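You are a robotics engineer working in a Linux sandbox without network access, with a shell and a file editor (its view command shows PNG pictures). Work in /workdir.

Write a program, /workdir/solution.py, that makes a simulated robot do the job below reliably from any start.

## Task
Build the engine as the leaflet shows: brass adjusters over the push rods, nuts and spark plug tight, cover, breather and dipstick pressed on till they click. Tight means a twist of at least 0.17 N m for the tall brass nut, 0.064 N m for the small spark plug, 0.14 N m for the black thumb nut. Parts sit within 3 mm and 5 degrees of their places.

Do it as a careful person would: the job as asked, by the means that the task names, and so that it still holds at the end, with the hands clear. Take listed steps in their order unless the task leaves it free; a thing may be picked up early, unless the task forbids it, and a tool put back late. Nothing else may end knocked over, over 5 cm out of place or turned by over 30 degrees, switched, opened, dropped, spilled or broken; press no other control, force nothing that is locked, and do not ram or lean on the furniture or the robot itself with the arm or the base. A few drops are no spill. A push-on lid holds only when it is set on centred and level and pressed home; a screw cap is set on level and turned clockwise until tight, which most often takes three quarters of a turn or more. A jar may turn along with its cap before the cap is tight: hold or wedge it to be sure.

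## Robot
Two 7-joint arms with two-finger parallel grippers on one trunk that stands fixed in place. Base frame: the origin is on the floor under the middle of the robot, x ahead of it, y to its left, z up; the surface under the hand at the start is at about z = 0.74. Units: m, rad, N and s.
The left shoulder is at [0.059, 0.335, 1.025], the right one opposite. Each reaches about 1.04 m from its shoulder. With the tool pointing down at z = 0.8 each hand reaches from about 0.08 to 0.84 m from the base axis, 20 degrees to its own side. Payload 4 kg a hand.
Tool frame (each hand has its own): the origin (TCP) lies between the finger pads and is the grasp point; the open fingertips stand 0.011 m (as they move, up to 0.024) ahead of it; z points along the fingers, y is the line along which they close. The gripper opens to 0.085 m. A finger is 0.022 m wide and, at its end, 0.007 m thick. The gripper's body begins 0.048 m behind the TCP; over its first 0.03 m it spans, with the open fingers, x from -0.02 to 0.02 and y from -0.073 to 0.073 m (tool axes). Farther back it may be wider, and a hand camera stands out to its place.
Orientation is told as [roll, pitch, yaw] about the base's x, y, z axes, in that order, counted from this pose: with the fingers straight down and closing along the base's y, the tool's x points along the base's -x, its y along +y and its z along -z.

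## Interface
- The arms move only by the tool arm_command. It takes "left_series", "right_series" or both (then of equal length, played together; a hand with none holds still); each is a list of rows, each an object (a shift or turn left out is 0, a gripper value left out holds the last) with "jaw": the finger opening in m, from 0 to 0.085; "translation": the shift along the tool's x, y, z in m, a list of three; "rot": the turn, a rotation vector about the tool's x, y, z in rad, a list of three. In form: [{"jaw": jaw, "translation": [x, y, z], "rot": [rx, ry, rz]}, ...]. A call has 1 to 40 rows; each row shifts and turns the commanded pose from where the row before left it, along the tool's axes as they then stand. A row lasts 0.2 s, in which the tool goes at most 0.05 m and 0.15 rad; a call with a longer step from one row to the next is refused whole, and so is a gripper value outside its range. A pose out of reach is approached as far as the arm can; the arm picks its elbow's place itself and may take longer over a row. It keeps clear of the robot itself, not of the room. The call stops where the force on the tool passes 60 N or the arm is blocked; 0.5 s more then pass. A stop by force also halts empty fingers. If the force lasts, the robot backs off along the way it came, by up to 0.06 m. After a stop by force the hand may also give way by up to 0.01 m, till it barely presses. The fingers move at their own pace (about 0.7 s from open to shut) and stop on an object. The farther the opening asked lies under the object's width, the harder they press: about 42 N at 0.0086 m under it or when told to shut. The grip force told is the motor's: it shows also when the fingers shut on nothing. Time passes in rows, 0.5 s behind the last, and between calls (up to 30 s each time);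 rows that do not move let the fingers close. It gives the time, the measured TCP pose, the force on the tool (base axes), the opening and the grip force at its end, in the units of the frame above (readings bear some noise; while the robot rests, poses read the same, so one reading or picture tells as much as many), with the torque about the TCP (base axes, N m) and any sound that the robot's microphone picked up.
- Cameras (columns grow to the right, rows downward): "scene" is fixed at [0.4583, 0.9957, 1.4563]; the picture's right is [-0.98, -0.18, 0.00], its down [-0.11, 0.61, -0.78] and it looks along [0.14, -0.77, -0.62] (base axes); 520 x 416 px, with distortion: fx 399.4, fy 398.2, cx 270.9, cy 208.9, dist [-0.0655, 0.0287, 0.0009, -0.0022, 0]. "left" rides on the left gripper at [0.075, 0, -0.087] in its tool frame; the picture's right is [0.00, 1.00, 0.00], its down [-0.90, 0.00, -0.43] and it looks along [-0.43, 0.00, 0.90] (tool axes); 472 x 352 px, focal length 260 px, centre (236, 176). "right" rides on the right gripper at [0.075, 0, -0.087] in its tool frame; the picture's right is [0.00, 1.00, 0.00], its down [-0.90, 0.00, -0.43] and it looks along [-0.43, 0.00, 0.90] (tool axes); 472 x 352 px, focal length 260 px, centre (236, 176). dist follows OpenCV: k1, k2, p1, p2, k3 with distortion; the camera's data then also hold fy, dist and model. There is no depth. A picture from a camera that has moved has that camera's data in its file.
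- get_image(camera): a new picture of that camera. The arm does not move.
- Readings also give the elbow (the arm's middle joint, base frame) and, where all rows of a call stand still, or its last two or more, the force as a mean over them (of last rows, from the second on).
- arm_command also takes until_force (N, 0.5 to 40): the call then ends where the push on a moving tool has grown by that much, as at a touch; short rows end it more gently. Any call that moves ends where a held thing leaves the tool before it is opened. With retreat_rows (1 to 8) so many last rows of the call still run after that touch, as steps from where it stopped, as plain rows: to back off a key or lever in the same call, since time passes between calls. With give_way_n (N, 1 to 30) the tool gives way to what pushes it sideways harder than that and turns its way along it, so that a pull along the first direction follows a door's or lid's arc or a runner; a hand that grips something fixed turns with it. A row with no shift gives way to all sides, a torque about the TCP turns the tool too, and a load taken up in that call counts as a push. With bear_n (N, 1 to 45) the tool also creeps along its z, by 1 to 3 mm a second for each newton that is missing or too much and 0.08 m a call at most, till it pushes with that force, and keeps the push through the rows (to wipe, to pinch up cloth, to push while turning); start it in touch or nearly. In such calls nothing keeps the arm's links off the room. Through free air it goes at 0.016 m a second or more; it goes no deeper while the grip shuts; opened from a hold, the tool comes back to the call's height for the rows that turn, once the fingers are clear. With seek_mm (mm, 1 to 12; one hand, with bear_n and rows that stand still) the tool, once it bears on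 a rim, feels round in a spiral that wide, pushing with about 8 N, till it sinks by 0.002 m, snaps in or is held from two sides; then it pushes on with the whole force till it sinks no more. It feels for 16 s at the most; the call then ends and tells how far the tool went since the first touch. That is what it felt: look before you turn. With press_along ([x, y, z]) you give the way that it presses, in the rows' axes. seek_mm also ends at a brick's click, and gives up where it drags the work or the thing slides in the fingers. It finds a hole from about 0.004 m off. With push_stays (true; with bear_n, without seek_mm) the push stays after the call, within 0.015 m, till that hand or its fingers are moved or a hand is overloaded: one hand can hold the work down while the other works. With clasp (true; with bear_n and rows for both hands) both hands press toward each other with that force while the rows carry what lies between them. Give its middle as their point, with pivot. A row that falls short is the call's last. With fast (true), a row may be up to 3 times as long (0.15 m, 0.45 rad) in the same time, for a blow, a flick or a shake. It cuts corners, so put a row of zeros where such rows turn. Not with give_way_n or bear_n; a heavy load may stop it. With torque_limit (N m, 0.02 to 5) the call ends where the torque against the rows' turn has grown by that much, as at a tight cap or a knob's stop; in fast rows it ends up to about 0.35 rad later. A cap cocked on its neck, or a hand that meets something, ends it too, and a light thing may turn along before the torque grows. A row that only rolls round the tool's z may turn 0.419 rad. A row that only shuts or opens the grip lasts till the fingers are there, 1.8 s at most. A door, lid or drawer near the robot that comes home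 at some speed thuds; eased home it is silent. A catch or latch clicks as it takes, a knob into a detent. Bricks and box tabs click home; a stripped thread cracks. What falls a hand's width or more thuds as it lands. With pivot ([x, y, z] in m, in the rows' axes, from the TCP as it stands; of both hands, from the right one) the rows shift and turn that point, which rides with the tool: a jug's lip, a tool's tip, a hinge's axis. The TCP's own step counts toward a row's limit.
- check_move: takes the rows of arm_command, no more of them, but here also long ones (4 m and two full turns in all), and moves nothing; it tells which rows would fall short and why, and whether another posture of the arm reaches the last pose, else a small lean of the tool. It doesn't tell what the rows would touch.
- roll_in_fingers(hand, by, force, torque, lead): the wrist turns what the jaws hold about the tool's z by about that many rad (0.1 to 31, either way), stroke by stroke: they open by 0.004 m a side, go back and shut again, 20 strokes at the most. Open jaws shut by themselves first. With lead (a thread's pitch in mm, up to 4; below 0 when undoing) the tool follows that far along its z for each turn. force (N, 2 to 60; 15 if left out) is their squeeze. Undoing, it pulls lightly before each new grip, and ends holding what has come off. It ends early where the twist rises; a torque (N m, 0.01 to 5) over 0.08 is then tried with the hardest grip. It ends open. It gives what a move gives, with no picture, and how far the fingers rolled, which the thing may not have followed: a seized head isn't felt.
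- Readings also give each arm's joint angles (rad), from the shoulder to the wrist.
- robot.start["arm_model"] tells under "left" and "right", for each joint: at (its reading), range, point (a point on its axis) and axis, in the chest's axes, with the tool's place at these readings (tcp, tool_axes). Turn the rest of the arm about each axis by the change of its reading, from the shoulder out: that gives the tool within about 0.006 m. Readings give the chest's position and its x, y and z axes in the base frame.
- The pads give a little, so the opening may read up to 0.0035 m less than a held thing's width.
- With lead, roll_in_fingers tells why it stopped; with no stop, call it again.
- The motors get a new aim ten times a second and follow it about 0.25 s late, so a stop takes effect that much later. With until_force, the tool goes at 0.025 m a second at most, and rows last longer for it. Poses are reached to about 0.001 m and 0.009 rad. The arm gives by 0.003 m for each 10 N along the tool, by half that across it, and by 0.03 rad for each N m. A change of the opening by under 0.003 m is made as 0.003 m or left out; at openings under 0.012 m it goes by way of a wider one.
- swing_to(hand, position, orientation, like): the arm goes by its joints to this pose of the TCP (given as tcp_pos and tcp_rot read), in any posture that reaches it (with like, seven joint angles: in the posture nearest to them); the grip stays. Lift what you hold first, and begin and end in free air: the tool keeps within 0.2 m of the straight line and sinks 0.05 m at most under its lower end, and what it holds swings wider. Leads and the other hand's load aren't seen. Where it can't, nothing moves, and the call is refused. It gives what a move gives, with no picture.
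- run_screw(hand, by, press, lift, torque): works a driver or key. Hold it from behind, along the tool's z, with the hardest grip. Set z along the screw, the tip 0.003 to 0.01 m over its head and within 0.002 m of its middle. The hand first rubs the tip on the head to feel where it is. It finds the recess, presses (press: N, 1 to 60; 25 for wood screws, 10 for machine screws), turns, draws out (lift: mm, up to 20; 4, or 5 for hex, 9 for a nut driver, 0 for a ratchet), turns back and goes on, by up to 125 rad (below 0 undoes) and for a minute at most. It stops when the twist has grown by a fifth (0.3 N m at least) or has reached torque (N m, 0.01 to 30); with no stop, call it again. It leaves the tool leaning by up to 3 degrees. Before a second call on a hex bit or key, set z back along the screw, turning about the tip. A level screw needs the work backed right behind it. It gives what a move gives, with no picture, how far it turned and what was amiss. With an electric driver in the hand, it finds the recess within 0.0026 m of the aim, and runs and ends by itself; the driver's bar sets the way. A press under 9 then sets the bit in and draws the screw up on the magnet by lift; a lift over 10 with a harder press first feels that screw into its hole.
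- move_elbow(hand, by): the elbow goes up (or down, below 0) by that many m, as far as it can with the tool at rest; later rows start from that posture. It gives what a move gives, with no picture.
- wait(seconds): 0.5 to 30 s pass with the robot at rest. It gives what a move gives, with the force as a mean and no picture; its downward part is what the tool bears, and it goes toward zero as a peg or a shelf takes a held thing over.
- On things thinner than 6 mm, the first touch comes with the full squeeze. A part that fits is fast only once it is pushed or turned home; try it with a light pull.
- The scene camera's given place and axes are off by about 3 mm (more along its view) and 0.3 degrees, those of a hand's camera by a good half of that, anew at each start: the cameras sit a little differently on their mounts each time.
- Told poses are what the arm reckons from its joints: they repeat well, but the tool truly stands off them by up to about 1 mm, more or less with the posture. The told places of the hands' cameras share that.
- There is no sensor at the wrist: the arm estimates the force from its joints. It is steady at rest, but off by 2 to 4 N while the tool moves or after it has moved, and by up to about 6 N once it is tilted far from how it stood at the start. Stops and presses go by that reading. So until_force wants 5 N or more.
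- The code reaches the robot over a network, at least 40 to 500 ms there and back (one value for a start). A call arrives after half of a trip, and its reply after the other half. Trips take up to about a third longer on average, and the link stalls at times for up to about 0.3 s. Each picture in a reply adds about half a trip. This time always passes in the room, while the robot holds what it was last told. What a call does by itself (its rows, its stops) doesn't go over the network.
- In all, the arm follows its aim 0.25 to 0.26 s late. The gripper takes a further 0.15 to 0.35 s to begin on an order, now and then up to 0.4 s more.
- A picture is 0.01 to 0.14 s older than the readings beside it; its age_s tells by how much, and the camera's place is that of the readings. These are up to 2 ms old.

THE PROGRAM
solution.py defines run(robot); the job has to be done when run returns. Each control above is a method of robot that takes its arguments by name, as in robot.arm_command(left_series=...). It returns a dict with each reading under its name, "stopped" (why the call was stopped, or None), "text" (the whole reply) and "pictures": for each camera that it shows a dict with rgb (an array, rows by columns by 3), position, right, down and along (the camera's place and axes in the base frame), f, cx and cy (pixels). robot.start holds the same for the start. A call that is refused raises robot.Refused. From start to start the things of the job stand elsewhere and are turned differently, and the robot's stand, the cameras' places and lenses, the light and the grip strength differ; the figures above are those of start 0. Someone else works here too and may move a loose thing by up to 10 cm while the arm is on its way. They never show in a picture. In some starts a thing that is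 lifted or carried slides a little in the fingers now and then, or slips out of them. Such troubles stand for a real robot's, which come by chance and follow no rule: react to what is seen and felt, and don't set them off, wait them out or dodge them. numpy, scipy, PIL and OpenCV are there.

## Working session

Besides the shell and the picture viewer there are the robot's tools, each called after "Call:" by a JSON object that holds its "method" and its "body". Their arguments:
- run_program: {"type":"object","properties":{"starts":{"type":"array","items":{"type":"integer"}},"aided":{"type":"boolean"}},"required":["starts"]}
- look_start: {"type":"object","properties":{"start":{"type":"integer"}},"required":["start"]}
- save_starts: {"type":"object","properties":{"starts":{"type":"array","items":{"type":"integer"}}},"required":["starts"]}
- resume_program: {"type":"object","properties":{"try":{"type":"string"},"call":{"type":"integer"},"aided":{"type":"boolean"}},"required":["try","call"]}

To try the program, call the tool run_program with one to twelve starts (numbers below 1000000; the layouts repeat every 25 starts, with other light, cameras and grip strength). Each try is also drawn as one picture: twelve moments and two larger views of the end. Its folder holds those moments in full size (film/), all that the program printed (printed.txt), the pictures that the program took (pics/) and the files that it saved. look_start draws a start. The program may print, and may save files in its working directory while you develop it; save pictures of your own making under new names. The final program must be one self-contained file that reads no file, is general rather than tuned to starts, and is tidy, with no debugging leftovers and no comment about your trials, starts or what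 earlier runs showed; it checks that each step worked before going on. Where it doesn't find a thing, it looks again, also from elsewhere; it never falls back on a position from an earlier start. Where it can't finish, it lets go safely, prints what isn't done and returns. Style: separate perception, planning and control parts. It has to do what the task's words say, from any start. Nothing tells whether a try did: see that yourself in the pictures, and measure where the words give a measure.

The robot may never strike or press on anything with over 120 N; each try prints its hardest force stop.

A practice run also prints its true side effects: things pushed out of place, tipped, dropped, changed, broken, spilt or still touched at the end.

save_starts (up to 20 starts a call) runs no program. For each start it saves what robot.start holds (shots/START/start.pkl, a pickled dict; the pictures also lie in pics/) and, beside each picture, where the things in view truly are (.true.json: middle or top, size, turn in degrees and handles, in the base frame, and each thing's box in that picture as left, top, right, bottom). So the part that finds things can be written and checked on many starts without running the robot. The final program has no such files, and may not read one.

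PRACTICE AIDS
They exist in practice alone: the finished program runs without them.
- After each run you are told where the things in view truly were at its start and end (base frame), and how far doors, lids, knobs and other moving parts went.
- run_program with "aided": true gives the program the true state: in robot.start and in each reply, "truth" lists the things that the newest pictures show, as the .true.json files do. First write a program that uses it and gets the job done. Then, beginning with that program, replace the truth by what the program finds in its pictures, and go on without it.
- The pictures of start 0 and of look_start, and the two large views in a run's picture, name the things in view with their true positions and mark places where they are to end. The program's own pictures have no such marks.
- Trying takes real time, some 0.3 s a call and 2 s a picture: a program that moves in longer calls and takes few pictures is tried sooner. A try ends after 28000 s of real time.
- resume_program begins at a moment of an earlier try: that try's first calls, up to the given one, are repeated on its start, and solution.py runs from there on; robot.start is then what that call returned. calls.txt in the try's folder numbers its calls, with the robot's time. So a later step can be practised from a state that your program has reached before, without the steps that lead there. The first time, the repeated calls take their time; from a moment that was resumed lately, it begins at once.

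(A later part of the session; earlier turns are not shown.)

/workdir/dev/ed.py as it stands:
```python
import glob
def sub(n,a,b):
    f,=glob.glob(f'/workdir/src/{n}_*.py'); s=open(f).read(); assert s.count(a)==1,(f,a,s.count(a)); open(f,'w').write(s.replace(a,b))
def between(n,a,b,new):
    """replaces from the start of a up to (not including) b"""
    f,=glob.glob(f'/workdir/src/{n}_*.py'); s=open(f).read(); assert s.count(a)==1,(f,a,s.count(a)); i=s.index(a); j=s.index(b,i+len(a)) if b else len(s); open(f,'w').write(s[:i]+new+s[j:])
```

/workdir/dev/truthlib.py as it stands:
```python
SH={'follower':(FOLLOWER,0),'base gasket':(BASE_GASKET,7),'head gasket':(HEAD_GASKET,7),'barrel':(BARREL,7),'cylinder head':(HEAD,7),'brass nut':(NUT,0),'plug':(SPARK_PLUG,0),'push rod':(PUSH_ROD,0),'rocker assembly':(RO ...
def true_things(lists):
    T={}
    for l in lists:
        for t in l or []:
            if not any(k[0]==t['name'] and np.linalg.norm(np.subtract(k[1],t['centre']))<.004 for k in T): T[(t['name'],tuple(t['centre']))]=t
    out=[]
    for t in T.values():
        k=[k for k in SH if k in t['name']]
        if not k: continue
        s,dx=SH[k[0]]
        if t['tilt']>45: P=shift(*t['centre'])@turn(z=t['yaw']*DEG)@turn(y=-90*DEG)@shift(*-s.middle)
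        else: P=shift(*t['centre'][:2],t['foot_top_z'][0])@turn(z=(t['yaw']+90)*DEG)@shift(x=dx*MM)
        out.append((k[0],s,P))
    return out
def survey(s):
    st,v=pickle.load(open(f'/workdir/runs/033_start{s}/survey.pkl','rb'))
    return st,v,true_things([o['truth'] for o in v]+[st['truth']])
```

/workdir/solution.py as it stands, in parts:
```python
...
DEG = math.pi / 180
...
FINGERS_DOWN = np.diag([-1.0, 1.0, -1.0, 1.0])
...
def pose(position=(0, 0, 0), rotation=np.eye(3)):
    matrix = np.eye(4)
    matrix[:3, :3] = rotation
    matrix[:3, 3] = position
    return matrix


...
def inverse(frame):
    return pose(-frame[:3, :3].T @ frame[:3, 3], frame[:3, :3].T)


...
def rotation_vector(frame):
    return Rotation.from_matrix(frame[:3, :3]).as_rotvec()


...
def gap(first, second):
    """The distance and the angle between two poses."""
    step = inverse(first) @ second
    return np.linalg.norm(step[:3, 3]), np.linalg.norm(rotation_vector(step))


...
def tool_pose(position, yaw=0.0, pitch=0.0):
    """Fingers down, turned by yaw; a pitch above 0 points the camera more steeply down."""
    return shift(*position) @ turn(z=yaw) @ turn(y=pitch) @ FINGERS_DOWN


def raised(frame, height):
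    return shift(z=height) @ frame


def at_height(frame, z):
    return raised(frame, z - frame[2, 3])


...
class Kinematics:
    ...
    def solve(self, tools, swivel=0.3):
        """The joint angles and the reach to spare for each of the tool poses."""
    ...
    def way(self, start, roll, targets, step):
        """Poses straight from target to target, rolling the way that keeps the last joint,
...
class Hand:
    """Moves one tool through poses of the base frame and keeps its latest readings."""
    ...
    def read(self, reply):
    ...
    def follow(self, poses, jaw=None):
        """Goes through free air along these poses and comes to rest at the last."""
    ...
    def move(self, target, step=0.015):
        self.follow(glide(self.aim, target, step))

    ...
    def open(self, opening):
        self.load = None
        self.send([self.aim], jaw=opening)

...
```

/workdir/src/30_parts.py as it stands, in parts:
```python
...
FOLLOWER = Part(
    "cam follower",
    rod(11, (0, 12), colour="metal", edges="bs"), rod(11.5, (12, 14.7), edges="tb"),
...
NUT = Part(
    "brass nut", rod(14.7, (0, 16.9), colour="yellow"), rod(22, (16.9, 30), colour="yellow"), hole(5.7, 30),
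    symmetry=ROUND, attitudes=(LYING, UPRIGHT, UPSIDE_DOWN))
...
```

```bash
cd /workdir; f() { cut -c1-190 | sed 's/  */ /g; s/sight_load -> /SL /; s/picture -> //; s/cam follower/cf/g; s/brass nut/nut/g'; }; awk '$1>=213 && $1<=228 || $1>=259 && $1<=356' runs/035_start0/log.txt | f | grep -v "held\|SL \|recover\|drift\|ease_in\|refine\|insert\|place"
```

```text
 214 504 look_for nut[ 0.6 -0.2 0.9]
 217 517 review -> spark plug True moved [-2.6 0.8 0. ] 0deg score 0.72 T[-0.3 -0.1 0. ] tilt 0/0
 217 517 review -> nut True moved [ 0. -0.3 0. ] 2deg score 0.76 T[-0.4 -0.4 -0.1] tilt 90/90
 217 517 search -> nut [575.5 -233.3 750.9]
 217 517 choose -> nut left [584.1 -202.1 766.3]-105/-45 > [532.5 46.5 943.3]-120/45 final c3.3 w22 p14,14
 219 524 review -> nut True moved [0.2 0.1 0. ] 0deg score 0.65 T[-0.3 0.3 -0.1] tilt 90/90
 219 524 pick_up nut left [584.3 -202.0 766.3]-105/-45 > [532.5 46.5 943.3]-120/45 final c3.3 w22 p14,14
 221 529 review -> nut False moved [0. 0. 0.] 0deg score 0.18 T[-0.3 0.3 -0.1] tilt 90/90
 221 529 TROUBLE in pick_up Moved the nut has been moved
 221 529 look_for nut[ 0.6 -0.2 0.8]
 224 543 review -> nut True moved [1.6 1.3 0. ] 0deg score 0.79 T[ 1.2 1. -0.1] tilt 90/90
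 224 543 review -> thumb nut True moved [1.6 1.5 0. ] 0deg score 0.77 T[0.2 1.6 0. ] tilt 0/0
 224 543 search -> nut [576.4 -232.6 750.9]
 224 543 choose -> nut right [584.0 -205.6 767.9]-106/-30 > [540.2 42.8 939.0]-90/60 final c3.9 w22 p14,14
 226 551 review -> nut True moved [-0.4 -0.6 0. ] 0deg score 0.76 T[ 0.1 0.2 -0.1] tilt 90/90
 226 551 pick_up nut right [584.7 -202.1 766.3]-105/-45 > [540.2 44.4 943.3]-90/45 final c3.2 w22 p14,14
 228 556 review -> nut False moved [0. 0. 0.] 0deg score 0.16 T[ 0.1 0.2 -0.1] tilt 90/90
 228 556 TROUBLE in pick_up Moved the nut has been moved
 228 556 look_for nut[ 0.6 -0.2 0.8]
 259 634 sight_at -> nut 0.77/1.00 off [0.4 -0.9 2.1](0.1 0.0 0.0) T[ 0.2 -0.2 0. ] tilt 0/0
 259 634 bring ===== 8 nut
 259 634 choose -> nut left [741.8 92.4 767.1]-175/15 > [324.7 -100.0 767.1]180/15 aside c6.0 w22 p14,14
 262 649 review -> nut True moved [ 0.3 -0.3 0. ] 1deg score 0.72 T[-0.6 -0.2 -0.1] tilt 90/90
 262 649 review -> nut True moved [-1.2 -1.9 0. ] 1deg score 0.61 T[-0. -1. -0.1] tilt 90/90
 262 649 pick_up nut left [742.0 92.2 767.1]-175/15 > [324.7 -100.0 767.1]180/15 aside c5.9 w22 p14,14
 264 652 review -> nut True moved [-0.1 0.3 0. ] 0deg score 0.67 T[-0.7 0.1 -0.1] tilt 90/90
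 268 660 TROUBLE in close_on Trouble the fingers did not close on the nut as they should
 270 663 look_for nut[0.7 0.1 0.8]
 270 663 choose -> nut right [747.8 -40.4 767.1]-145/15 > [397.7 4.0 767.1]-60/15 aside c6.2 w22 p14,14
 273 679 review -> nut True moved [-0.1 1. 0. ] 0deg score 0.71 T[-0.1 -0.1 -0.1] tilt 90/90
 273 679 review -> nut False moved [0. 0. 0.] 0deg score 0.00 T[-68.7 -5.1 -0.1] tilt 90/90
 273 679 look_for nut[ 0.7 -0. 0.8]
 276 693 review -> rocker cover True moved [ 2.3 -1.7 0. ] 0deg score 0.82 T[ 1.8 -1.6 0.5] tilt 0/0
 276 693 review -> spark plug True moved [ 1.3 -6.4 0. ] 0deg score 0.51 T[ 1.8 -6.7 0. ] tilt 0/0
 276 693 review -> nut True moved [ 1.3 -0.9 0. ] 1deg score 0.59 T[ 1.2 -0.9 -0.1] tilt 90/90
 276 693 review -> rocker False moved [0. 0. 0.] 0deg score 0.37 T[0.3 0.3 0.2] tilt 0/0
 276 693 search -> nut [792.3 95.5 750.9]
 279 706 review -> spark plug True moved [-1.2 6.4 0. ] 0deg score 0.50 T[ 0.6 -0.3 0. ] tilt 0/0
 279 706 review -> nut True moved [-0. 0.7 0. ] 1deg score 0.60 T[ 1.2 -0.2 -0.1] tilt 90/90
 279 706 review -> nut True moved [0. 0. 0.] 0deg score 0.70 T[ 1.3 -0.3 -0.1] tilt 90/90
 282 721 review -> nut True moved [-0.2 -0.2 0. ] 0deg score 0.59 T[ 0.9 -0.4 -0.1] tilt 90/90
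 282 721 review -> nut True moved [-0.2 -0.1 0. ] 0deg score 0.71 T[ 1. -0.3 -0.1] tilt 90/90
 282 721 choose -> nut right [748.7 -39.7 767.1]-144/15 > [397.7 4.0 767.1]-60/15 aside c6.2 w22 p14,14
 285 740 review -> nut True moved [-0.8 0.1 0. ] 1deg score 0.70 T[ 0.1 -0.3 -0.1] tilt 90/90
 285 740 review -> rocker cover True moved [-1.9 1.2 0. ] 0deg score 0.91 T[-0.3 -0.1 0.5] tilt 0/0
 285 740 pick_up nut right [747.9 -39.6 767.1]-145/15 > [397.7 4.0 767.1]-60/15 aside c6.2 w22 p14,14
 287 743 review -> nut True moved [0. 0.2 0. ] 0deg score 0.75 T[ 0.1 -0.2 -0.1] tilt 90/90
 291 752 close_on -> w 21.8 off [0.5 0.5 0.3](0.1 0.0 -0.2)
 294 754 set_down [407.5 -13.0 750.9](-46.7 -80.9 -46.7)
 299 770 choose -> nut right [391.3 15.0 766.3]-60/-45 > [604.1 45.0 943.3]-75/45 final c3.2 w22 p14,14
 301 772 review -> nut True moved [-0.1 1.3 0. ] 1deg score 0.74 T[-0.1 0.3 -0.1] tilt 90/90
 301 772 pick_up nut right [391.5 16.4 766.3]-61/-45 > [604.1 45.0 943.3]-75/45 final c3.2 w22 p14,14
 303 777 review -> nut False moved [0. 0. 0.] 0deg score 0.37 T[-0.1 0.3 -0.1] tilt 90/90
 303 777 TROUBLE in pick_up Moved the nut has been moved
 303 777 look_for nut[0.4 0. 0.8]
 306 791 review -> dipstick True moved [-1. -1. 0.] 2deg score 0.66 
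 306 791 search -> nut [406.7 -11.7 750.9]
 308 799 review -> dipstick True moved [0.4 1. 0. ] 3deg score 0.64 
 308 799 review -> nut True moved [0.3 0.5 0. ] 1deg score 0.55 T[-0.7 0.6 -0.1] tilt 90/90
 308 799 review -> spark plug True moved [ 4.5 -0.1 0. ] 0deg score 0.51 T[ 4.8 -0.1 0. ] tilt 0/0
 308 799 review -> nut True moved [6.9 3.8 0. ] 2deg score 0.68 T[ 7.9 3.4 -0.1] tilt 90/90
 310 804 review -> nut True moved [1.6 1. 0. ] 1deg score 0.54 T[ 0.8 1.7 -0.1] tilt 90/90
 310 804 review -> spark plug True moved [ 8. -1.5 0. ] 0deg score 0.58 T[12.9 -1.6 0. ] tilt 0/0
 310 804 review -> nut True moved [0.1 0.1 0. ] 1deg score 0.68 T[ 8. 3.5 -0.1] tilt 90/90
 310 804 choose -> nut right [391.9 17.5 766.3]-59/-45 > [600.2 44.5 943.3]-90/45 final c3.3 w22 p14,14
 313 825 review -> nut True moved [-1.2 -1.4 0. ] 1deg score 0.75 T[-0.3 0.2 -0.1] tilt 90/90
 313 825 pick_up nut right [391.2 16.3 766.3]-61/-45 > [604.1 45.0 943.3]-75/45 final c3.2 w22 p14,14
 315 830 review -> nut True moved [-0.1 -0.3 0. ] 0deg score 0.42 T[-0.4 -0.1 -0.1] tilt 90/90
 319 838 close_on -> w 21.8 off [-0.4 0.7 -0.2](0.1 -0.1 0.0)
 332 856 sight_at -> nut 0.82/1.00 off [0.2 -0.7 1.4](0.1 0.1 -0.0) T[ 0.2 -0.2 0. ] tilt 0/0
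 332 856 bring ===== 9 nut
 332 856 choose -> nut right [810.8 86.5 765.3]-105/45 > [406.6 -8.0 768.4]-46/31 aside c3.9 w36 p9,14
 334 862 review -> nut True moved [-7.9 -3.6 0. ] 2deg score 0.64 T[ 0.1 -0.1 -0.1] tilt 90/90
 334 862 pick_up nut right [802.9 82.9 765.3]-105/45 > [389.7 118.6 768.4]-168/31 aside c2.5 w36 p14,14
 336 867 review -> nut True moved [ 0.1 -0.3 0. ] 0deg score 0.68 T[ 0.2 -0.3 -0.1] tilt 90/90
 340 875 close_on -> w 34.0 off [-0.1 0.1 -0.5](0.0 0.2 -0.0)
 342 878 set_down [392.5 133.0 750.9](90.7 -52.4 90.7)
 347 894 choose -> nut left [406.5 108.7 767.9]120/-30 > [540.1 156.8 939.0]90/60 final c3.8 w22 p14,14
 350 908 review -> nut True moved [-2.1 -0.2 0. ] 1deg score 0.71 T[-0.1 0.8 -0.1] tilt 90/90
 350 908 pick_up nut left [404.3 108.4 767.9]119/-30 > [540.1 156.8 939.0]90/60 final c3.8 w22 p14,14
 352 913 review -> nut True moved [-0.2 0.3 0. ] 1deg score 0.75 T[-0.3 1.1 -0.1] tilt 90/90
 356 921 close_on -> w 21.8 off [0.0 -0.2 -0.6](0.2 -0.0 0.0)
```

```bash
cd /workdir; cat src/*.py > solution.py; cat >> solution.py <<'E'
def run(robot):
    open('/workdir/dev/ed.py').close()
    np.set_printoptions(suppress=True,precision=2,linewidth=200)
    R,L=Hand(robot,'right'),Hand(robot,'left')
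    def ex(o): return {k:v for k,v in o.items() if k not in('pictures','truth','text') and not k.startswith(('left_','right_','chest'))},[l[:300] for l in o['text'].split('\n') if not l.startswith(('left_','right_','chest','t:'))]
    def rows(h,poses):
        steps=[inverse(a)@b for a,b in zip([h.aim,*poses],poses)]
        return {h.side+'_series':[{"translation": s[:3, 3].tolist(), "rot": rotation_vector(s).tolist()} for s in steps]}
    for h in (R,L):
        T=at_height(h.kinematics.parking,1.03)
        o=robot.swing_to(hand=h.side,position=T[:3,3].tolist(),orientation=Rotation.from_matrix((T@FINGERS_DOWN)[:3,:3]).as_euler('xyz').tolist(),like=h.kinematics.solve(T)[0][0].tolist())
        h.read(o); h.aim=h.pose.copy(); print(ex(o),h.joints,h.kinematics.solve(T)[0][0],gap(T,h.pose),o[h.side+'_elbow'])
    for z in (.97,.99,1.01,1.03):
        T=tool_pose((.65,.01,z),150*DEG); o=robot.check_move(**rows(L,[T])); print(z,L.kinematics.solve(T)[1],ex(o) if z in(.97,1.03) else o['text'][:100])
    h=R; T=tool_pose((.5,0,1.0),-90*DEG,60*DEG); h.follow(h.kinematics.way(h.aim,h.joints[6],[T],.03)); print(h.joints,h.kinematics.solve(T)[0][0])
    o=robot.wait(seconds=.5); print(o['t'],o['right_elbow'])
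    for by in (.05,.3,.3):
        o=robot.move_elbow(hand='right',by=by); h.read(o); print(ex(o),o['right_elbow'],h.joints,gap(T,h.pose))
    h.move(raised(T,.05)); h.move(T); print(h.joints)
E
```

```text
(no output)
```

Call:
{"method": "run_program", "body": {"starts": [106], "aided": true}}

```text
start 106: the program ran to its end; ended at 29 s after 13 calls; force stops 0; side effects: none; picture: runs/036_start106/film.png
truly, at the start (base frame, m): cam follower middle [0.322, -0.261, 0.754], turned 35.0 degrees; push rod middle [0.7, -0.291, 0.791], turned -90.0 degrees; cam follower middle [0.616, -0.084, 0.76], turned 108.0 degrees; push rod middle [0.7, -0.333, 0.791], turned -90.0 degrees; yellow base gasket middle [0.697, 0.279, 0.753], turned -90.0 degrees; cylinder barrel middle [0.35, 0.166, 0.768], turned -135.0 degrees; copper head gasket middle [0.7, 0.418, 0.753], turned -93.0 degrees; finned cylinder head middle [0.4, 0.503, 0.774], turned -144.0 degrees; rocker assembly middle [0.526, -0.25, 0.756], turned -96.0 degrees; tall brass nut middle [0.728, -0.006, 0.751], turned 175.0 degrees; tall brass nut middle [0.799, -0.397, 0.751], turned -20.0 degrees; tall brass nut middle [0.662, 0.124, 0.751], turned 7.0 degrees; tall brass nut middle [0.789, -0.117, 0.751], turned -17.0 degrees; small spark plug middle [0.7, -0.249, 0.78], turned -90.0 degrees; black thumb nut middle [0.507, -0.179, 0.747], turned 175.0 degrees; red rocker cover middle [0.375, -0.116, 0.762], turned 45.0 degrees
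truly, at the end (base frame, m): cam follower middle [0.322, -0.261, 0.754], turned 35.0 degrees; push rod middle [0.7, -0.291, 0.791], turned -90.0 degrees; push rod middle [0.7, -0.333, 0.791], turned -90.0 degrees; yellow base gasket middle [0.697, 0.279, 0.753], turned -90.0 degrees; cylinder barrel middle [0.35, 0.166, 0.768], turned -135.0 degrees; copper head gasket middle [0.7, 0.418, 0.753], turned -93.0 degrees; finned cylinder head middle [0.4, 0.503, 0.774], turned -144.0 degrees; rocker assembly middle [0.526, -0.25, 0.756], turned -96.0 degrees; tall brass nut middle [0.728, -0.006, 0.751], turned 175.0 degrees; tall brass nut middle [0.799, -0.397, 0.751], turned -20.0 degrees; tall brass nut middle [0.662, 0.124, 0.751], turned 7.0 degrees; tall brass nut middle [0.789, -0.117, 0.751], turned -17.0 degrees; small spark plug middle [0.7, -0.249, 0.78], turned -90.0 degrees; black thumb nut middle [0.507, -0.179, 0.747], turned 175.0 degrees; red rocker cover middle [0.375, -0.116, 0.762], turned 45.0 degrees; yellow dipstick middle [0.814, -0.33, 0.749], turned -125.0 degrees
({'stopped': None, 't': 8.6}, []) [-1.07  0.53 -0.51  1.27  0.25  1.4   1.1 ] [-1.08  0.52 -0.53  1.28  0.26  1.41  1.09] (np.float64(0.0005000000000000654), np.float64(0.0030000062464868357)) [0.1551, -0.5161, 1.39]
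({'stopped': None, 't': 13.5}, []) [-1.08  0.53 -0.53  1.26  0.26  1.41  1.1 ] [-1.08  0.52 -0.53  1.28  0.26  1.41  1.09] (np.float64(0.0003605551275463648), np.float64(0.0034617222553568762)) [0.1552, 0.519, 1.3881]
0.97 [0.02] ({'stopped': None, 'every row is in reach': ''}, ['every row is in reach'])
0.99 [0.01] every row is in reach
1.01 [0.] every row is in reach
1.03 [-0.01] ({'stopped': None, 'left hand would fall short': 'row 1 (row 1: joint 4 at its end (1 is at the shoulder); short by 0.009 m and 0.0 rad; no clear posture reaches the last pose from here; it does with the tool turned by [-0.122, -0.227, 0.0] rad about the base axes)'}, ['left hand would fall short: row 1 (row 1: joint 4 at its end (1 is at the shoulder); short by 0.009 m and 0.0 rad; no clear posture reaches the last pose from here; it does with the tool turned by [-0.122, -0.227, 0.0] rad about the base axes)'])
[-0.53  0.91 -1.17  1.77 -0.34  0.55  1.57] [-0.2   0.62 -0.51  1.81 -1.07  0.87  2.14]
20.8 [0.3389, -0.505, 1.2872]
({'stopped': None, 't': 22.5}, []) [0.319, -0.4572, 1.331] [-0.43  0.77 -0.91  1.78 -0.73  0.67  1.89] (np.float64(0.0021283796653792523), np.float64(0.005301694248591153))
({'stopped': None, 't': 24.7, 'right hand out of reach, approached as far as the arm can': 'row 1'}, ['right hand out of reach, approached as far as the arm can: row 1']) [0.2909, -0.3479, 1.3761] [-0.06  0.59 -0.28  1.79 -1.16  0.98  2.2 ] (np.float64(0.0015588457268120154), np.float64(0.0060409791799740705))
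({'stopped': None, 't': 25.6, 'right hand out of reach, approached as far as the arm can': 'row 1'}, ['right hand out of reach, approached as far as the arm can: row 1']) [0.2908, -0.3491, 1.376] [-0.06  0.59 -0.28  1.79 -1.16  0.98  2.2 ] (np.float64(0.0015427248620541701), np.float64(0.005301694248591153))
[-0.07  0.59 -0.3   1.8  -1.17  0.97  2.21]
```

```bash
cd /workdir; wc -l src/* dev/*; cat src/10_geometry.py src/20_shapes.py src/25_gripper.py
```

```text
   118 src/10_geometry.py
   225 src/20_shapes.py
    41 src/25_gripper.py
   141 src/30_parts.py
    85 src/35_steps.py
   340 src/40_vision.py
   136 src/45_world.py
    73 src/50_kinematics.py
   333 src/55_planning.py
   160 src/70_control.py
   315 src/80_job.py
    61 dev/ba.py
     7 dev/build.sh
    42 dev/cal_engine.py
     6 dev/crop.py
    11 dev/ctxhook.py
    25 dev/data.py
     6 dev/ed.py
    16 dev/ex1.py
    11 dev/ex10.py
    16 dev/ex11.py
    13 dev/ex12.py
    13 dev/ex13.py
    19 dev/ex14.py
    14 dev/ex15.py
     8 dev/ex16.py
    13 dev/ex17.py
    34 dev/ex2.py
    14 dev/ex3.py
    22 dev/ex4.py
    18 dev/ex5.py
    12 dev/ex6.py
    34 dev/ex7.py
    20 dev/ex8.py
    14 dev/ex9.py
    53 dev/exlib.py
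    39 dev/hooks.py
    19 dev/meas.py
    30 dev/replay.py
    31 dev/t_detect.py
    20 dev/t_plan.py
    21 dev/t_route.py
     7 dev/t_show.py
    18 dev/tools.py
    80 dev/trace.py
    18 dev/truthlib.py
   117 dev/util.py
    58 dev/vis.py
  2927 total
import copy
import itertools
import math
from collections import Counter
from dataclasses import dataclass
from functools import cached_property, lru_cache

import cv2
import numpy as np
from scipy import ndimage
from scipy.spatial.transform import Rotation

# =============================================================================
# Geometry. Poses are 4 x 4 matrices in the base frame; lengths are in metres.
# =============================================================================

MM = 1e-3
DEG = math.pi / 180
UP = np.array([0.0, 0.0, 1.0])
FINGERS_DOWN = np.diag([-1.0, 1.0, -1.0, 1.0])


class Trouble(Exception):
    """A step did not go as planned."""


class Moved(Trouble):
    """A thing is not where it was."""


class Slipped(Trouble):
    """The part has left the fingers."""


def pose(position=(0, 0, 0), rotation=np.eye(3)):
    matrix = np.eye(4)
    matrix[:3, :3] = rotation
    matrix[:3, 3] = position
    return matrix


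def shift(x=0.0, y=0.0, z=0.0):
    return pose((x, y, z))


def turn(x=0.0, y=0.0, z=0.0):
    """The pose that turns by this rotation vector."""
    return pose(rotation=cv2.Rodrigues(np.array([x, y, z], float))[0])


def inverse(frame):
    return pose(-frame[:3, :3].T @ frame[:3, 3], frame[:3, :3].T)


def apply(frame, points):
    return np.asarray(points) @ frame[:3, :3].T + frame[:3, 3]


def unit(vectors):
    return vectors / np.maximum(np.linalg.norm(vectors, axis=-1, keepdims=True), 1e-12)


def wrap(angle, period=2 * math.pi):
    return (angle + period / 2) % period - period / 2


def rotation_vector(frame):
    return Rotation.from_matrix(frame[:3, :3]).as_rotvec()


def yaw_of(frame):
    return math.atan2(frame[1, 0], frame[0, 0])


def heading(tool):
    """The yaw of a tool pose whose fingers close along a level line."""
    return math.atan2(-tool[0, 1], tool[1, 1])


def gap(first, second):
    """The distance and the angle between two poses."""
    step = inverse(first) @ second
    return np.linalg.norm(step[:3, 3]), np.linalg.norm(rotation_vector(step))


def swing(start, end):
    """The shortest rotation vector that takes one direction to another."""
    axis = np.cross(start, end)
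    return unit(axis) * math.atan2(np.linalg.norm(axis), np.dot(start, end))


def tool_pose(position, yaw=0.0, pitch=0.0):
    """Fingers down, turned by yaw; a pitch above 0 points the camera more steeply down."""
    return shift(*position) @ turn(z=yaw) @ turn(y=pitch) @ FINGERS_DOWN


def raised(frame, height):
    return shift(z=height) @ frame


def at_height(frame, z):
    return raised(frame, z - frame[2, 3])


def spun(frame, angle, point):
    """The pose after a turn about the vertical through the point."""
    return shift(*point) @ turn(z=angle) @ shift(*-point) @ frame


def glide(start, end, step=0.045, step_angle=0.14, extra_turns=0):
    """Poses on the straight way to end; z swings the short way while the tool rolls about it."""
    lean = swing(start[:3, 2], end[:3, 2])
    roll = yaw_of(inverse(turn(*lean) @ start) @ end) + 2 * math.pi * extra_turns
    way = end[:3, 3] - start[:3, 3]
    count = max(1, math.ceil(max(np.linalg.norm(way) / step,
                                 math.hypot(np.linalg.norm(lean), roll) / step_angle)))
    return [pose(start[:3, 3] + way * s, (turn(*lean * s) @ start @ turn(z=roll * s))[:3, :3])
            for s in np.arange(1, count + 1) / count]


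# =============================================================================
# Shapes: what the camera looks for and what the hand keeps clear of.
# =============================================================================

# Ranges of log(red / green), log(blue / green) and log(green), each less that of the mat.
COLOURS = {"mat": ((-0.1, 0.11), (-0.12, 0.1), (-0.9, 0.6)),
           "metal": ((0.14, 0.36), (0.03, 0.28), (-9, 9)),
           "mirror": ((-0.1, 0.36), (-0.12, 0.28), (-9, 9)),
           "black": ((0.09, 0.42), (-0.05, 0.32), (-9, -0.4)),
           "slate": ((0.13, 0.31), (0.08, 0.3), (-0.7, -0.1)),
           "white": ((0.15, 0.36), (0, 0.24), (-0.3, 9)),
           "yellow": ((0.26, 0.63), (-9, -0.2), (-9, 9)),
           "wood": ((0.35, 0.58), (-0.4, -0.1), (-0.7, 0.3)),
           "copper": ((0.6, 1.0), (-0.65, -0.18), (-9, 9)),
           "red": ((0.6, 9), (-0.17, 0.35), (-9, 9)),
           "blue": ((-9, 0.1), (0.28, 9), (-9, 9))}
COLOUR_NUMBERS = {name: number for number, name in enumerate(COLOURS)}


def rounded_outline(half, corner):
    """The corners, anticlockwise, of a rectangle with rounded corners; a circle at most."""
    angles = (np.arange(24) + 0.5) * math.pi / 12
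    spokes = np.stack([np.cos(angles), np.sin(angles)], 1)
    if corner == 0:
        return np.sign(spokes[::6]) * half
    return np.sign(spokes) * (np.array(half) - corner) + spokes * corner


def along_outline(outline, spacing):
    """Evenly spread points on a closed outline, with the direction that it runs there."""
    sides = np.roll(outline, -1, 0) - outline
    ends = np.cumsum(np.linalg.norm(sides, axis=1))
    count = max(10, round(ends[-1] / spacing))
    runs = (np.arange(count) + 0.5) * ends[-1] / count
    side = np.searchsorted(ends, runs)
    tangents = unit(sides[side])
    return np.roll(outline, -1, 0)[side] - tangents * (ends[side] - runs)[:, None], tangents


def lifted(flat, z=0.0):
    return np.column_stack([flat, np.broadcast_to(z, len(flat))])


class Solid:
    """A prism along its own z with a rounded rectangle as its section. Sizes are given in mm.

    edges names those that show well: t(op rim), b(ottom rim) and s(ides). With no height
    it is a hole or a mark on a face that looks up.
    """

    def __init__(self, xs, ys, zs, corner=0.0, colour=None, edges="tbs", frame=np.eye(4)):
        bounds = np.array([xs, ys, zs], float) * MM
        self.frame = frame @ shift(*bounds.mean(1))
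        self.to_local = inverse(self.frame)
        self.half = (bounds[:, 1] - bounds[:, 0]) / 2
        self.corner, self.colour, self.edges = corner * MM, colour, edges
        self.outline = rounded_outline(self.half[:2], self.corner)
        sides = unit(np.roll(self.outline, -1, 0) - self.outline)
        self.normals = np.vstack([np.cross(lifted(sides), UP), UP, -UP])
        self.offsets = np.r_[np.sum(self.normals[:-2, :2] * self.outline, 1), self.half[2], self.half[2]]
        self.corners = apply(self.frame, np.vstack([lifted(self.outline, z) for z in (self.half[2], -self.half[2])]))

    def distance(self, points):
        """How far the points lie outside; below 0 inside."""
        beyond = np.abs(apply(self.to_local, points)) - self.half
        flat = beyond[..., :2] + self.corner
        aside = (np.linalg.norm(np.maximum(flat, 0), axis=-1) + np.minimum(flat.max(-1), 0)
                 - self.corner)
        above = beyond[..., 2]
        return (np.hypot(np.maximum(aside, 0), np.maximum(above, 0))
                + np.minimum(np.maximum(aside, above), 0))

    def hides(self, points, eye):
        """Which of the points it hides from the eye."""
        inside = self.offsets - 0.25 * MM
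        start = apply(self.to_local, points) @ self.normals.T - inside
        end = apply(self.to_local, eye) @ self.normals.T - inside
        with np.errstate(divide="ignore", invalid="ignore"):
            crossing = start / (start - end)
        enters = np.where(start > 0, np.where(end < 0, crossing, 2.0), 0.0).max(1)
        leaves = np.where((start <= 0) & (end > 0), crossing, 1.0).min(1)
        return enters < leaves

    def edge_samples(self, spacing):
        """Rows of point, tangent and the normals of the two faces that meet there, and
        whether the edge is a crease, which shows inside the silhouette too."""
        rows = []
        points, tangents = along_outline(self.outline, spacing)
        outward = np.cross(lifted(tangents), UP)
        for name, side in (("t", 1), ("b", -1)):
            if name in self.edges:
                cap = np.tile(UP * side, (len(points), 1))
                rows.append([lifted(points, side * self.half[2]), lifted(tangents),
                             outward if self.half[2] else cap, cap, np.ones(len(points), bool)])
        if "s" in self.edges:
            count, walls = max(1, round(2 * self.half[2] / spacing)), self.normals[:-2]
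            for z in ((np.arange(count) + 0.5) * 2 / count - 1) * self.half[2]:
                rows.append([lifted(self.outline, z), np.tile(UP, (len(walls), 1)), walls,
                             np.roll(walls, 1, 0), np.zeros(len(walls), bool)])
        return [[apply(self.frame, row[0])] + [v @ self.frame[:3, :3].T for v in row[1:4]] + [row[4]]
                for row in rows]

    def face_samples(self, spacing, inset=0.0):
        """Points spread over the surface, at least inset from its edges, and their normals."""
        def spread(half):
            count = max(2, math.ceil(2 * (half - inset) / spacing) + 1)
            return np.linspace(-1, 1, count) * max(half - inset, 0)
        rim, tangents = along_outline(self.outline, spacing)
        points = [lifted(rim, z) for z in spread(self.half[2])] if self.half[2] > inset else []
        normals = [np.cross(lifted(tangents), UP)] * len(points)
        grid = np.array(list(itertools.product(spread(self.half[0]), spread(self.half[1]))))
        grid = grid[(grid @ self.normals[:-2, :2].T <= self.offsets[:-2] - inset + 1e-6).all(1)]
        grid = np.vstack([grid, [[0, 0]]])
        for side in (1, -1) if self.half[2] else (1,):
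            points.append(lifted(grid, side * self.half[2]))
            normals.append(np.tile(UP * side, (len(grid), 1)))
        return apply(self.frame, np.vstack(points)), np.vstack(normals) @ self.frame[:3, :3].T


def rod(diameter, zs, x=0.0, y=0.0, **looks):
    radius = diameter / 2
    return Solid((x - radius, x + radius), (y - radius, y + radius), zs, radius, **looks)


def hole(diameter, z, x=0.0, y=0.0, colour=None):
    return rod(diameter, (z, z), x, y, colour=colour, edges="t")


class Shape:
    """Solids that make up one thing, with samples of its edges and faces."""

    def __init__(self, *solids, spacing=1.5):
        self.solids, self.spacing = solids, spacing * MM
        self.bodies = [solid for solid in solids if solid.half[2] > 0]
        self.hull = np.vstack([body.corners for body in self.bodies])
        self.middle = (self.hull.min(0) + self.hull.max(0)) / 2
        self.radius = np.linalg.norm(self.hull - self.middle, axis=1).max()

    @cached_property
    def edges(self):
        rows = [row for solid in self.solids for row in solid.edge_samples(self.spacing)]
        return [np.concatenate(column) for column in zip(*rows)]

    @cached_property
    def skin(self):
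        return np.vstack([body.face_samples(2.5 * MM)[0] for body in self.bodies])

    @cached_property
    def patches(self):
        """Points on the faces of known colour, with their normals and colours."""
        rows = []
        for solid in filter(lambda solid: solid.colour, self.solids):
            points, normals = solid.face_samples(1.5 * self.spacing, inset=0.8 * self.spacing)
            rows.append((points, normals, np.full(len(points), COLOUR_NUMBERS[solid.colour])))
        points, normals, colours = (np.concatenate(column) for column in zip(*rows))
        bare = self.distance(points + MM * normals) > 0.5 * MM
        for opening in filter(lambda solid: not solid.half[2] and not solid.colour, self.solids):
            bare &= opening.distance(points) > 0.5 * self.spacing
        return points[bare], normals[bare], colours[bare]

    def distance(self, points):
        return np.min([body.distance(points) for body in self.bodies], 0)

    def hides(self, points, eye):
        """Which of the points it hides from the eye."""
        hidden = np.zeros(len(points), bool)
        behind = np.flatnonzero(passes_near(points, eye, self.middle, self.radius))
        for body in self.bodies if len(behind) else ():
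            near = behind[passes_near(points[behind], eye, body.frame[:3, 3], np.linalg.norm(body.half))]
            if len(near):
                hidden[near] |= body.hides(points[near], eye)
        return hidden

    def visible_edges(self, eye):
        """The edge points that show from the eye, and their tangents."""
        points, tangents, first, second, crease = self.edges
        facing = [np.sum(normals * (eye - points), 1) > 0 for normals in (first, second)]
        shown = np.flatnonzero(np.where(crease, facing[0] | facing[1], facing[0] ^ facing[1]))
        shown = shown[~self.hides(points[shown], eye)]
        return points[shown], tangents[shown]

    def visible_patches(self, place, eye, most=60):
        """Some of its coloured points that face the eye when it is at this pose, and their colours.
        Steep metal faces mirror the mat."""
        points, normals, colours = self.patches
        eye = apply(inverse(place), eye)
        facing = some_of(np.flatnonzero(np.sum(normals * unit(eye - points), 1) > 0.4), 4 * most)
        shown = some_of(facing[~self.hides(points[facing], eye)], most)
        mirrors = (colours[shown] == COLOUR_NUMBERS["metal"]) & (normals[shown] @ place[2, :3] < 0.4)
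        return apply(place, points[shown]), np.where(mirrors, COLOUR_NUMBERS["mirror"], colours[shown])


def passes_near(points, eye, centre, radius):
    """Which of the lines from the eye to the points touch the sphere."""
    rays = points - eye
    shares = np.clip(rays @ (centre - eye) / np.einsum("ij,ij->i", rays, rays), 0, 1)
    misses = rays * shares[:, None] - (centre - eye)
    return np.einsum("ij,ij->i", misses, misses) < radius ** 2


def some_of(items, most):
    """At most so many of the items, spread over them without falling into their rhythm."""
    if len(items) <= most:
        return items
    return items[(np.arange(most) * 0.618034 % 1 * len(items)).astype(int)]


@dataclass(eq=False)
class Thing:
    """A shape at a pose."""
    shape: Shape
    pose: np.ndarray

    def distance(self, points):
        return self.shape.distance(apply(inverse(self.pose), points))

    def hides(self, points, eye):
        to_local = inverse(self.pose)
        return self.shape.hides(apply(to_local, points), apply(to_local, eye))

    @property
    def middle(self):
        return apply(self.pose, self.shape.middle)


# --- The gripper, in the tool's frame ---

ALONG_Y = turn(x=math.pi / 2)  # for solids that lie on their side: their z runs along -y
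BOTH_FINGERS = (np.eye(4), turn(z=math.pi))
FULLY_OPEN = 0.085
CAMERA_MOUNT = shift(0.075, 0, -0.087) @ turn(y=-25.49 * DEG) @ turn(z=math.pi / 2)
OPEN_PADS = Shape(*[solid for finger in BOTH_FINGERS for solid in (
    Solid((-10.9, 10.9), (-35, 10.5), (42.7, 44.2), 2.5, frame=finger @ ALONG_Y),
    Solid((-10.9, 10.9), (-35, 10.5), (44.2, 49.5), 2.5, frame=finger @ ALONG_Y, edges="ts"),
    Solid((-14, 14), (-60, -24.5), (42, 72), frame=finger @ ALONG_Y, edges=""))], spacing=1.0)
HAND_BODY = [Solid((-20, 20), (-40, 40), (-80, -49)), Solid((-32, 32), (-40, 40), (-105, -75), 12),
             rod(80, (-180, -100)), rod(96, (-350, -180)), Solid((-57, -30), (-22, 22), (-127, -87)),
             Solid((35, 99), (-18, 18), (-121, -86)), Solid((35, 83), (-51, 51), (-179, -139))]


def fingertip(opening):
    """How far the fingertips stand ahead of the TCP; they advance on an arc as they close."""
    return math.sqrt(0.0575 ** 2 - (opening / 2 - 0.0056) ** 2) - 0.0335


def link(start, end, half_width, finger):
    """A bar of the finger's linkage between two joints, given as (y, z) in mm."""
    run = np.subtract(end, start)
    frame = finger @ shift(0, *np.array(start) * MM) @ turn(x=-math.atan2(*run))
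    return Solid((-half_width, half_width), (-6.5, 6.5), (-6, np.linalg.norm(run) + 6), frame=frame)


@lru_cache(maxsize=None)
def fingers(opening_mm):
    """Both fingers with their links at this opening."""
    inside, tip = opening_mm / 2, fingertip(opening_mm * MM) / MM
    bend = 0.8 * (1 - opening_mm / 85)
    inner, outer = (inside + 7.5, tip - 45), (inside + 25.5, tip - 51)
    knuckle = (30.6 + 31.7 * math.cos(bend - 0.12), -84 + 31.7 * math.sin(bend - 0.12))
    return Shape(*[solid for finger in BOTH_FINGERS for solid in (
        Solid((-11, 11), (inside, inside + 7), (tip - 38, tip), frame=finger),
        Solid((-8, 8), (inside + 7, inside + 13), (tip - 40, tip - 7), frame=finger),
        link((13, -78), inner, 20, finger), link(inner, outer, 14, finger),
        link(outer, knuckle, 14, finger), link((30.6, -84), knuckle, 12, finger))])
```

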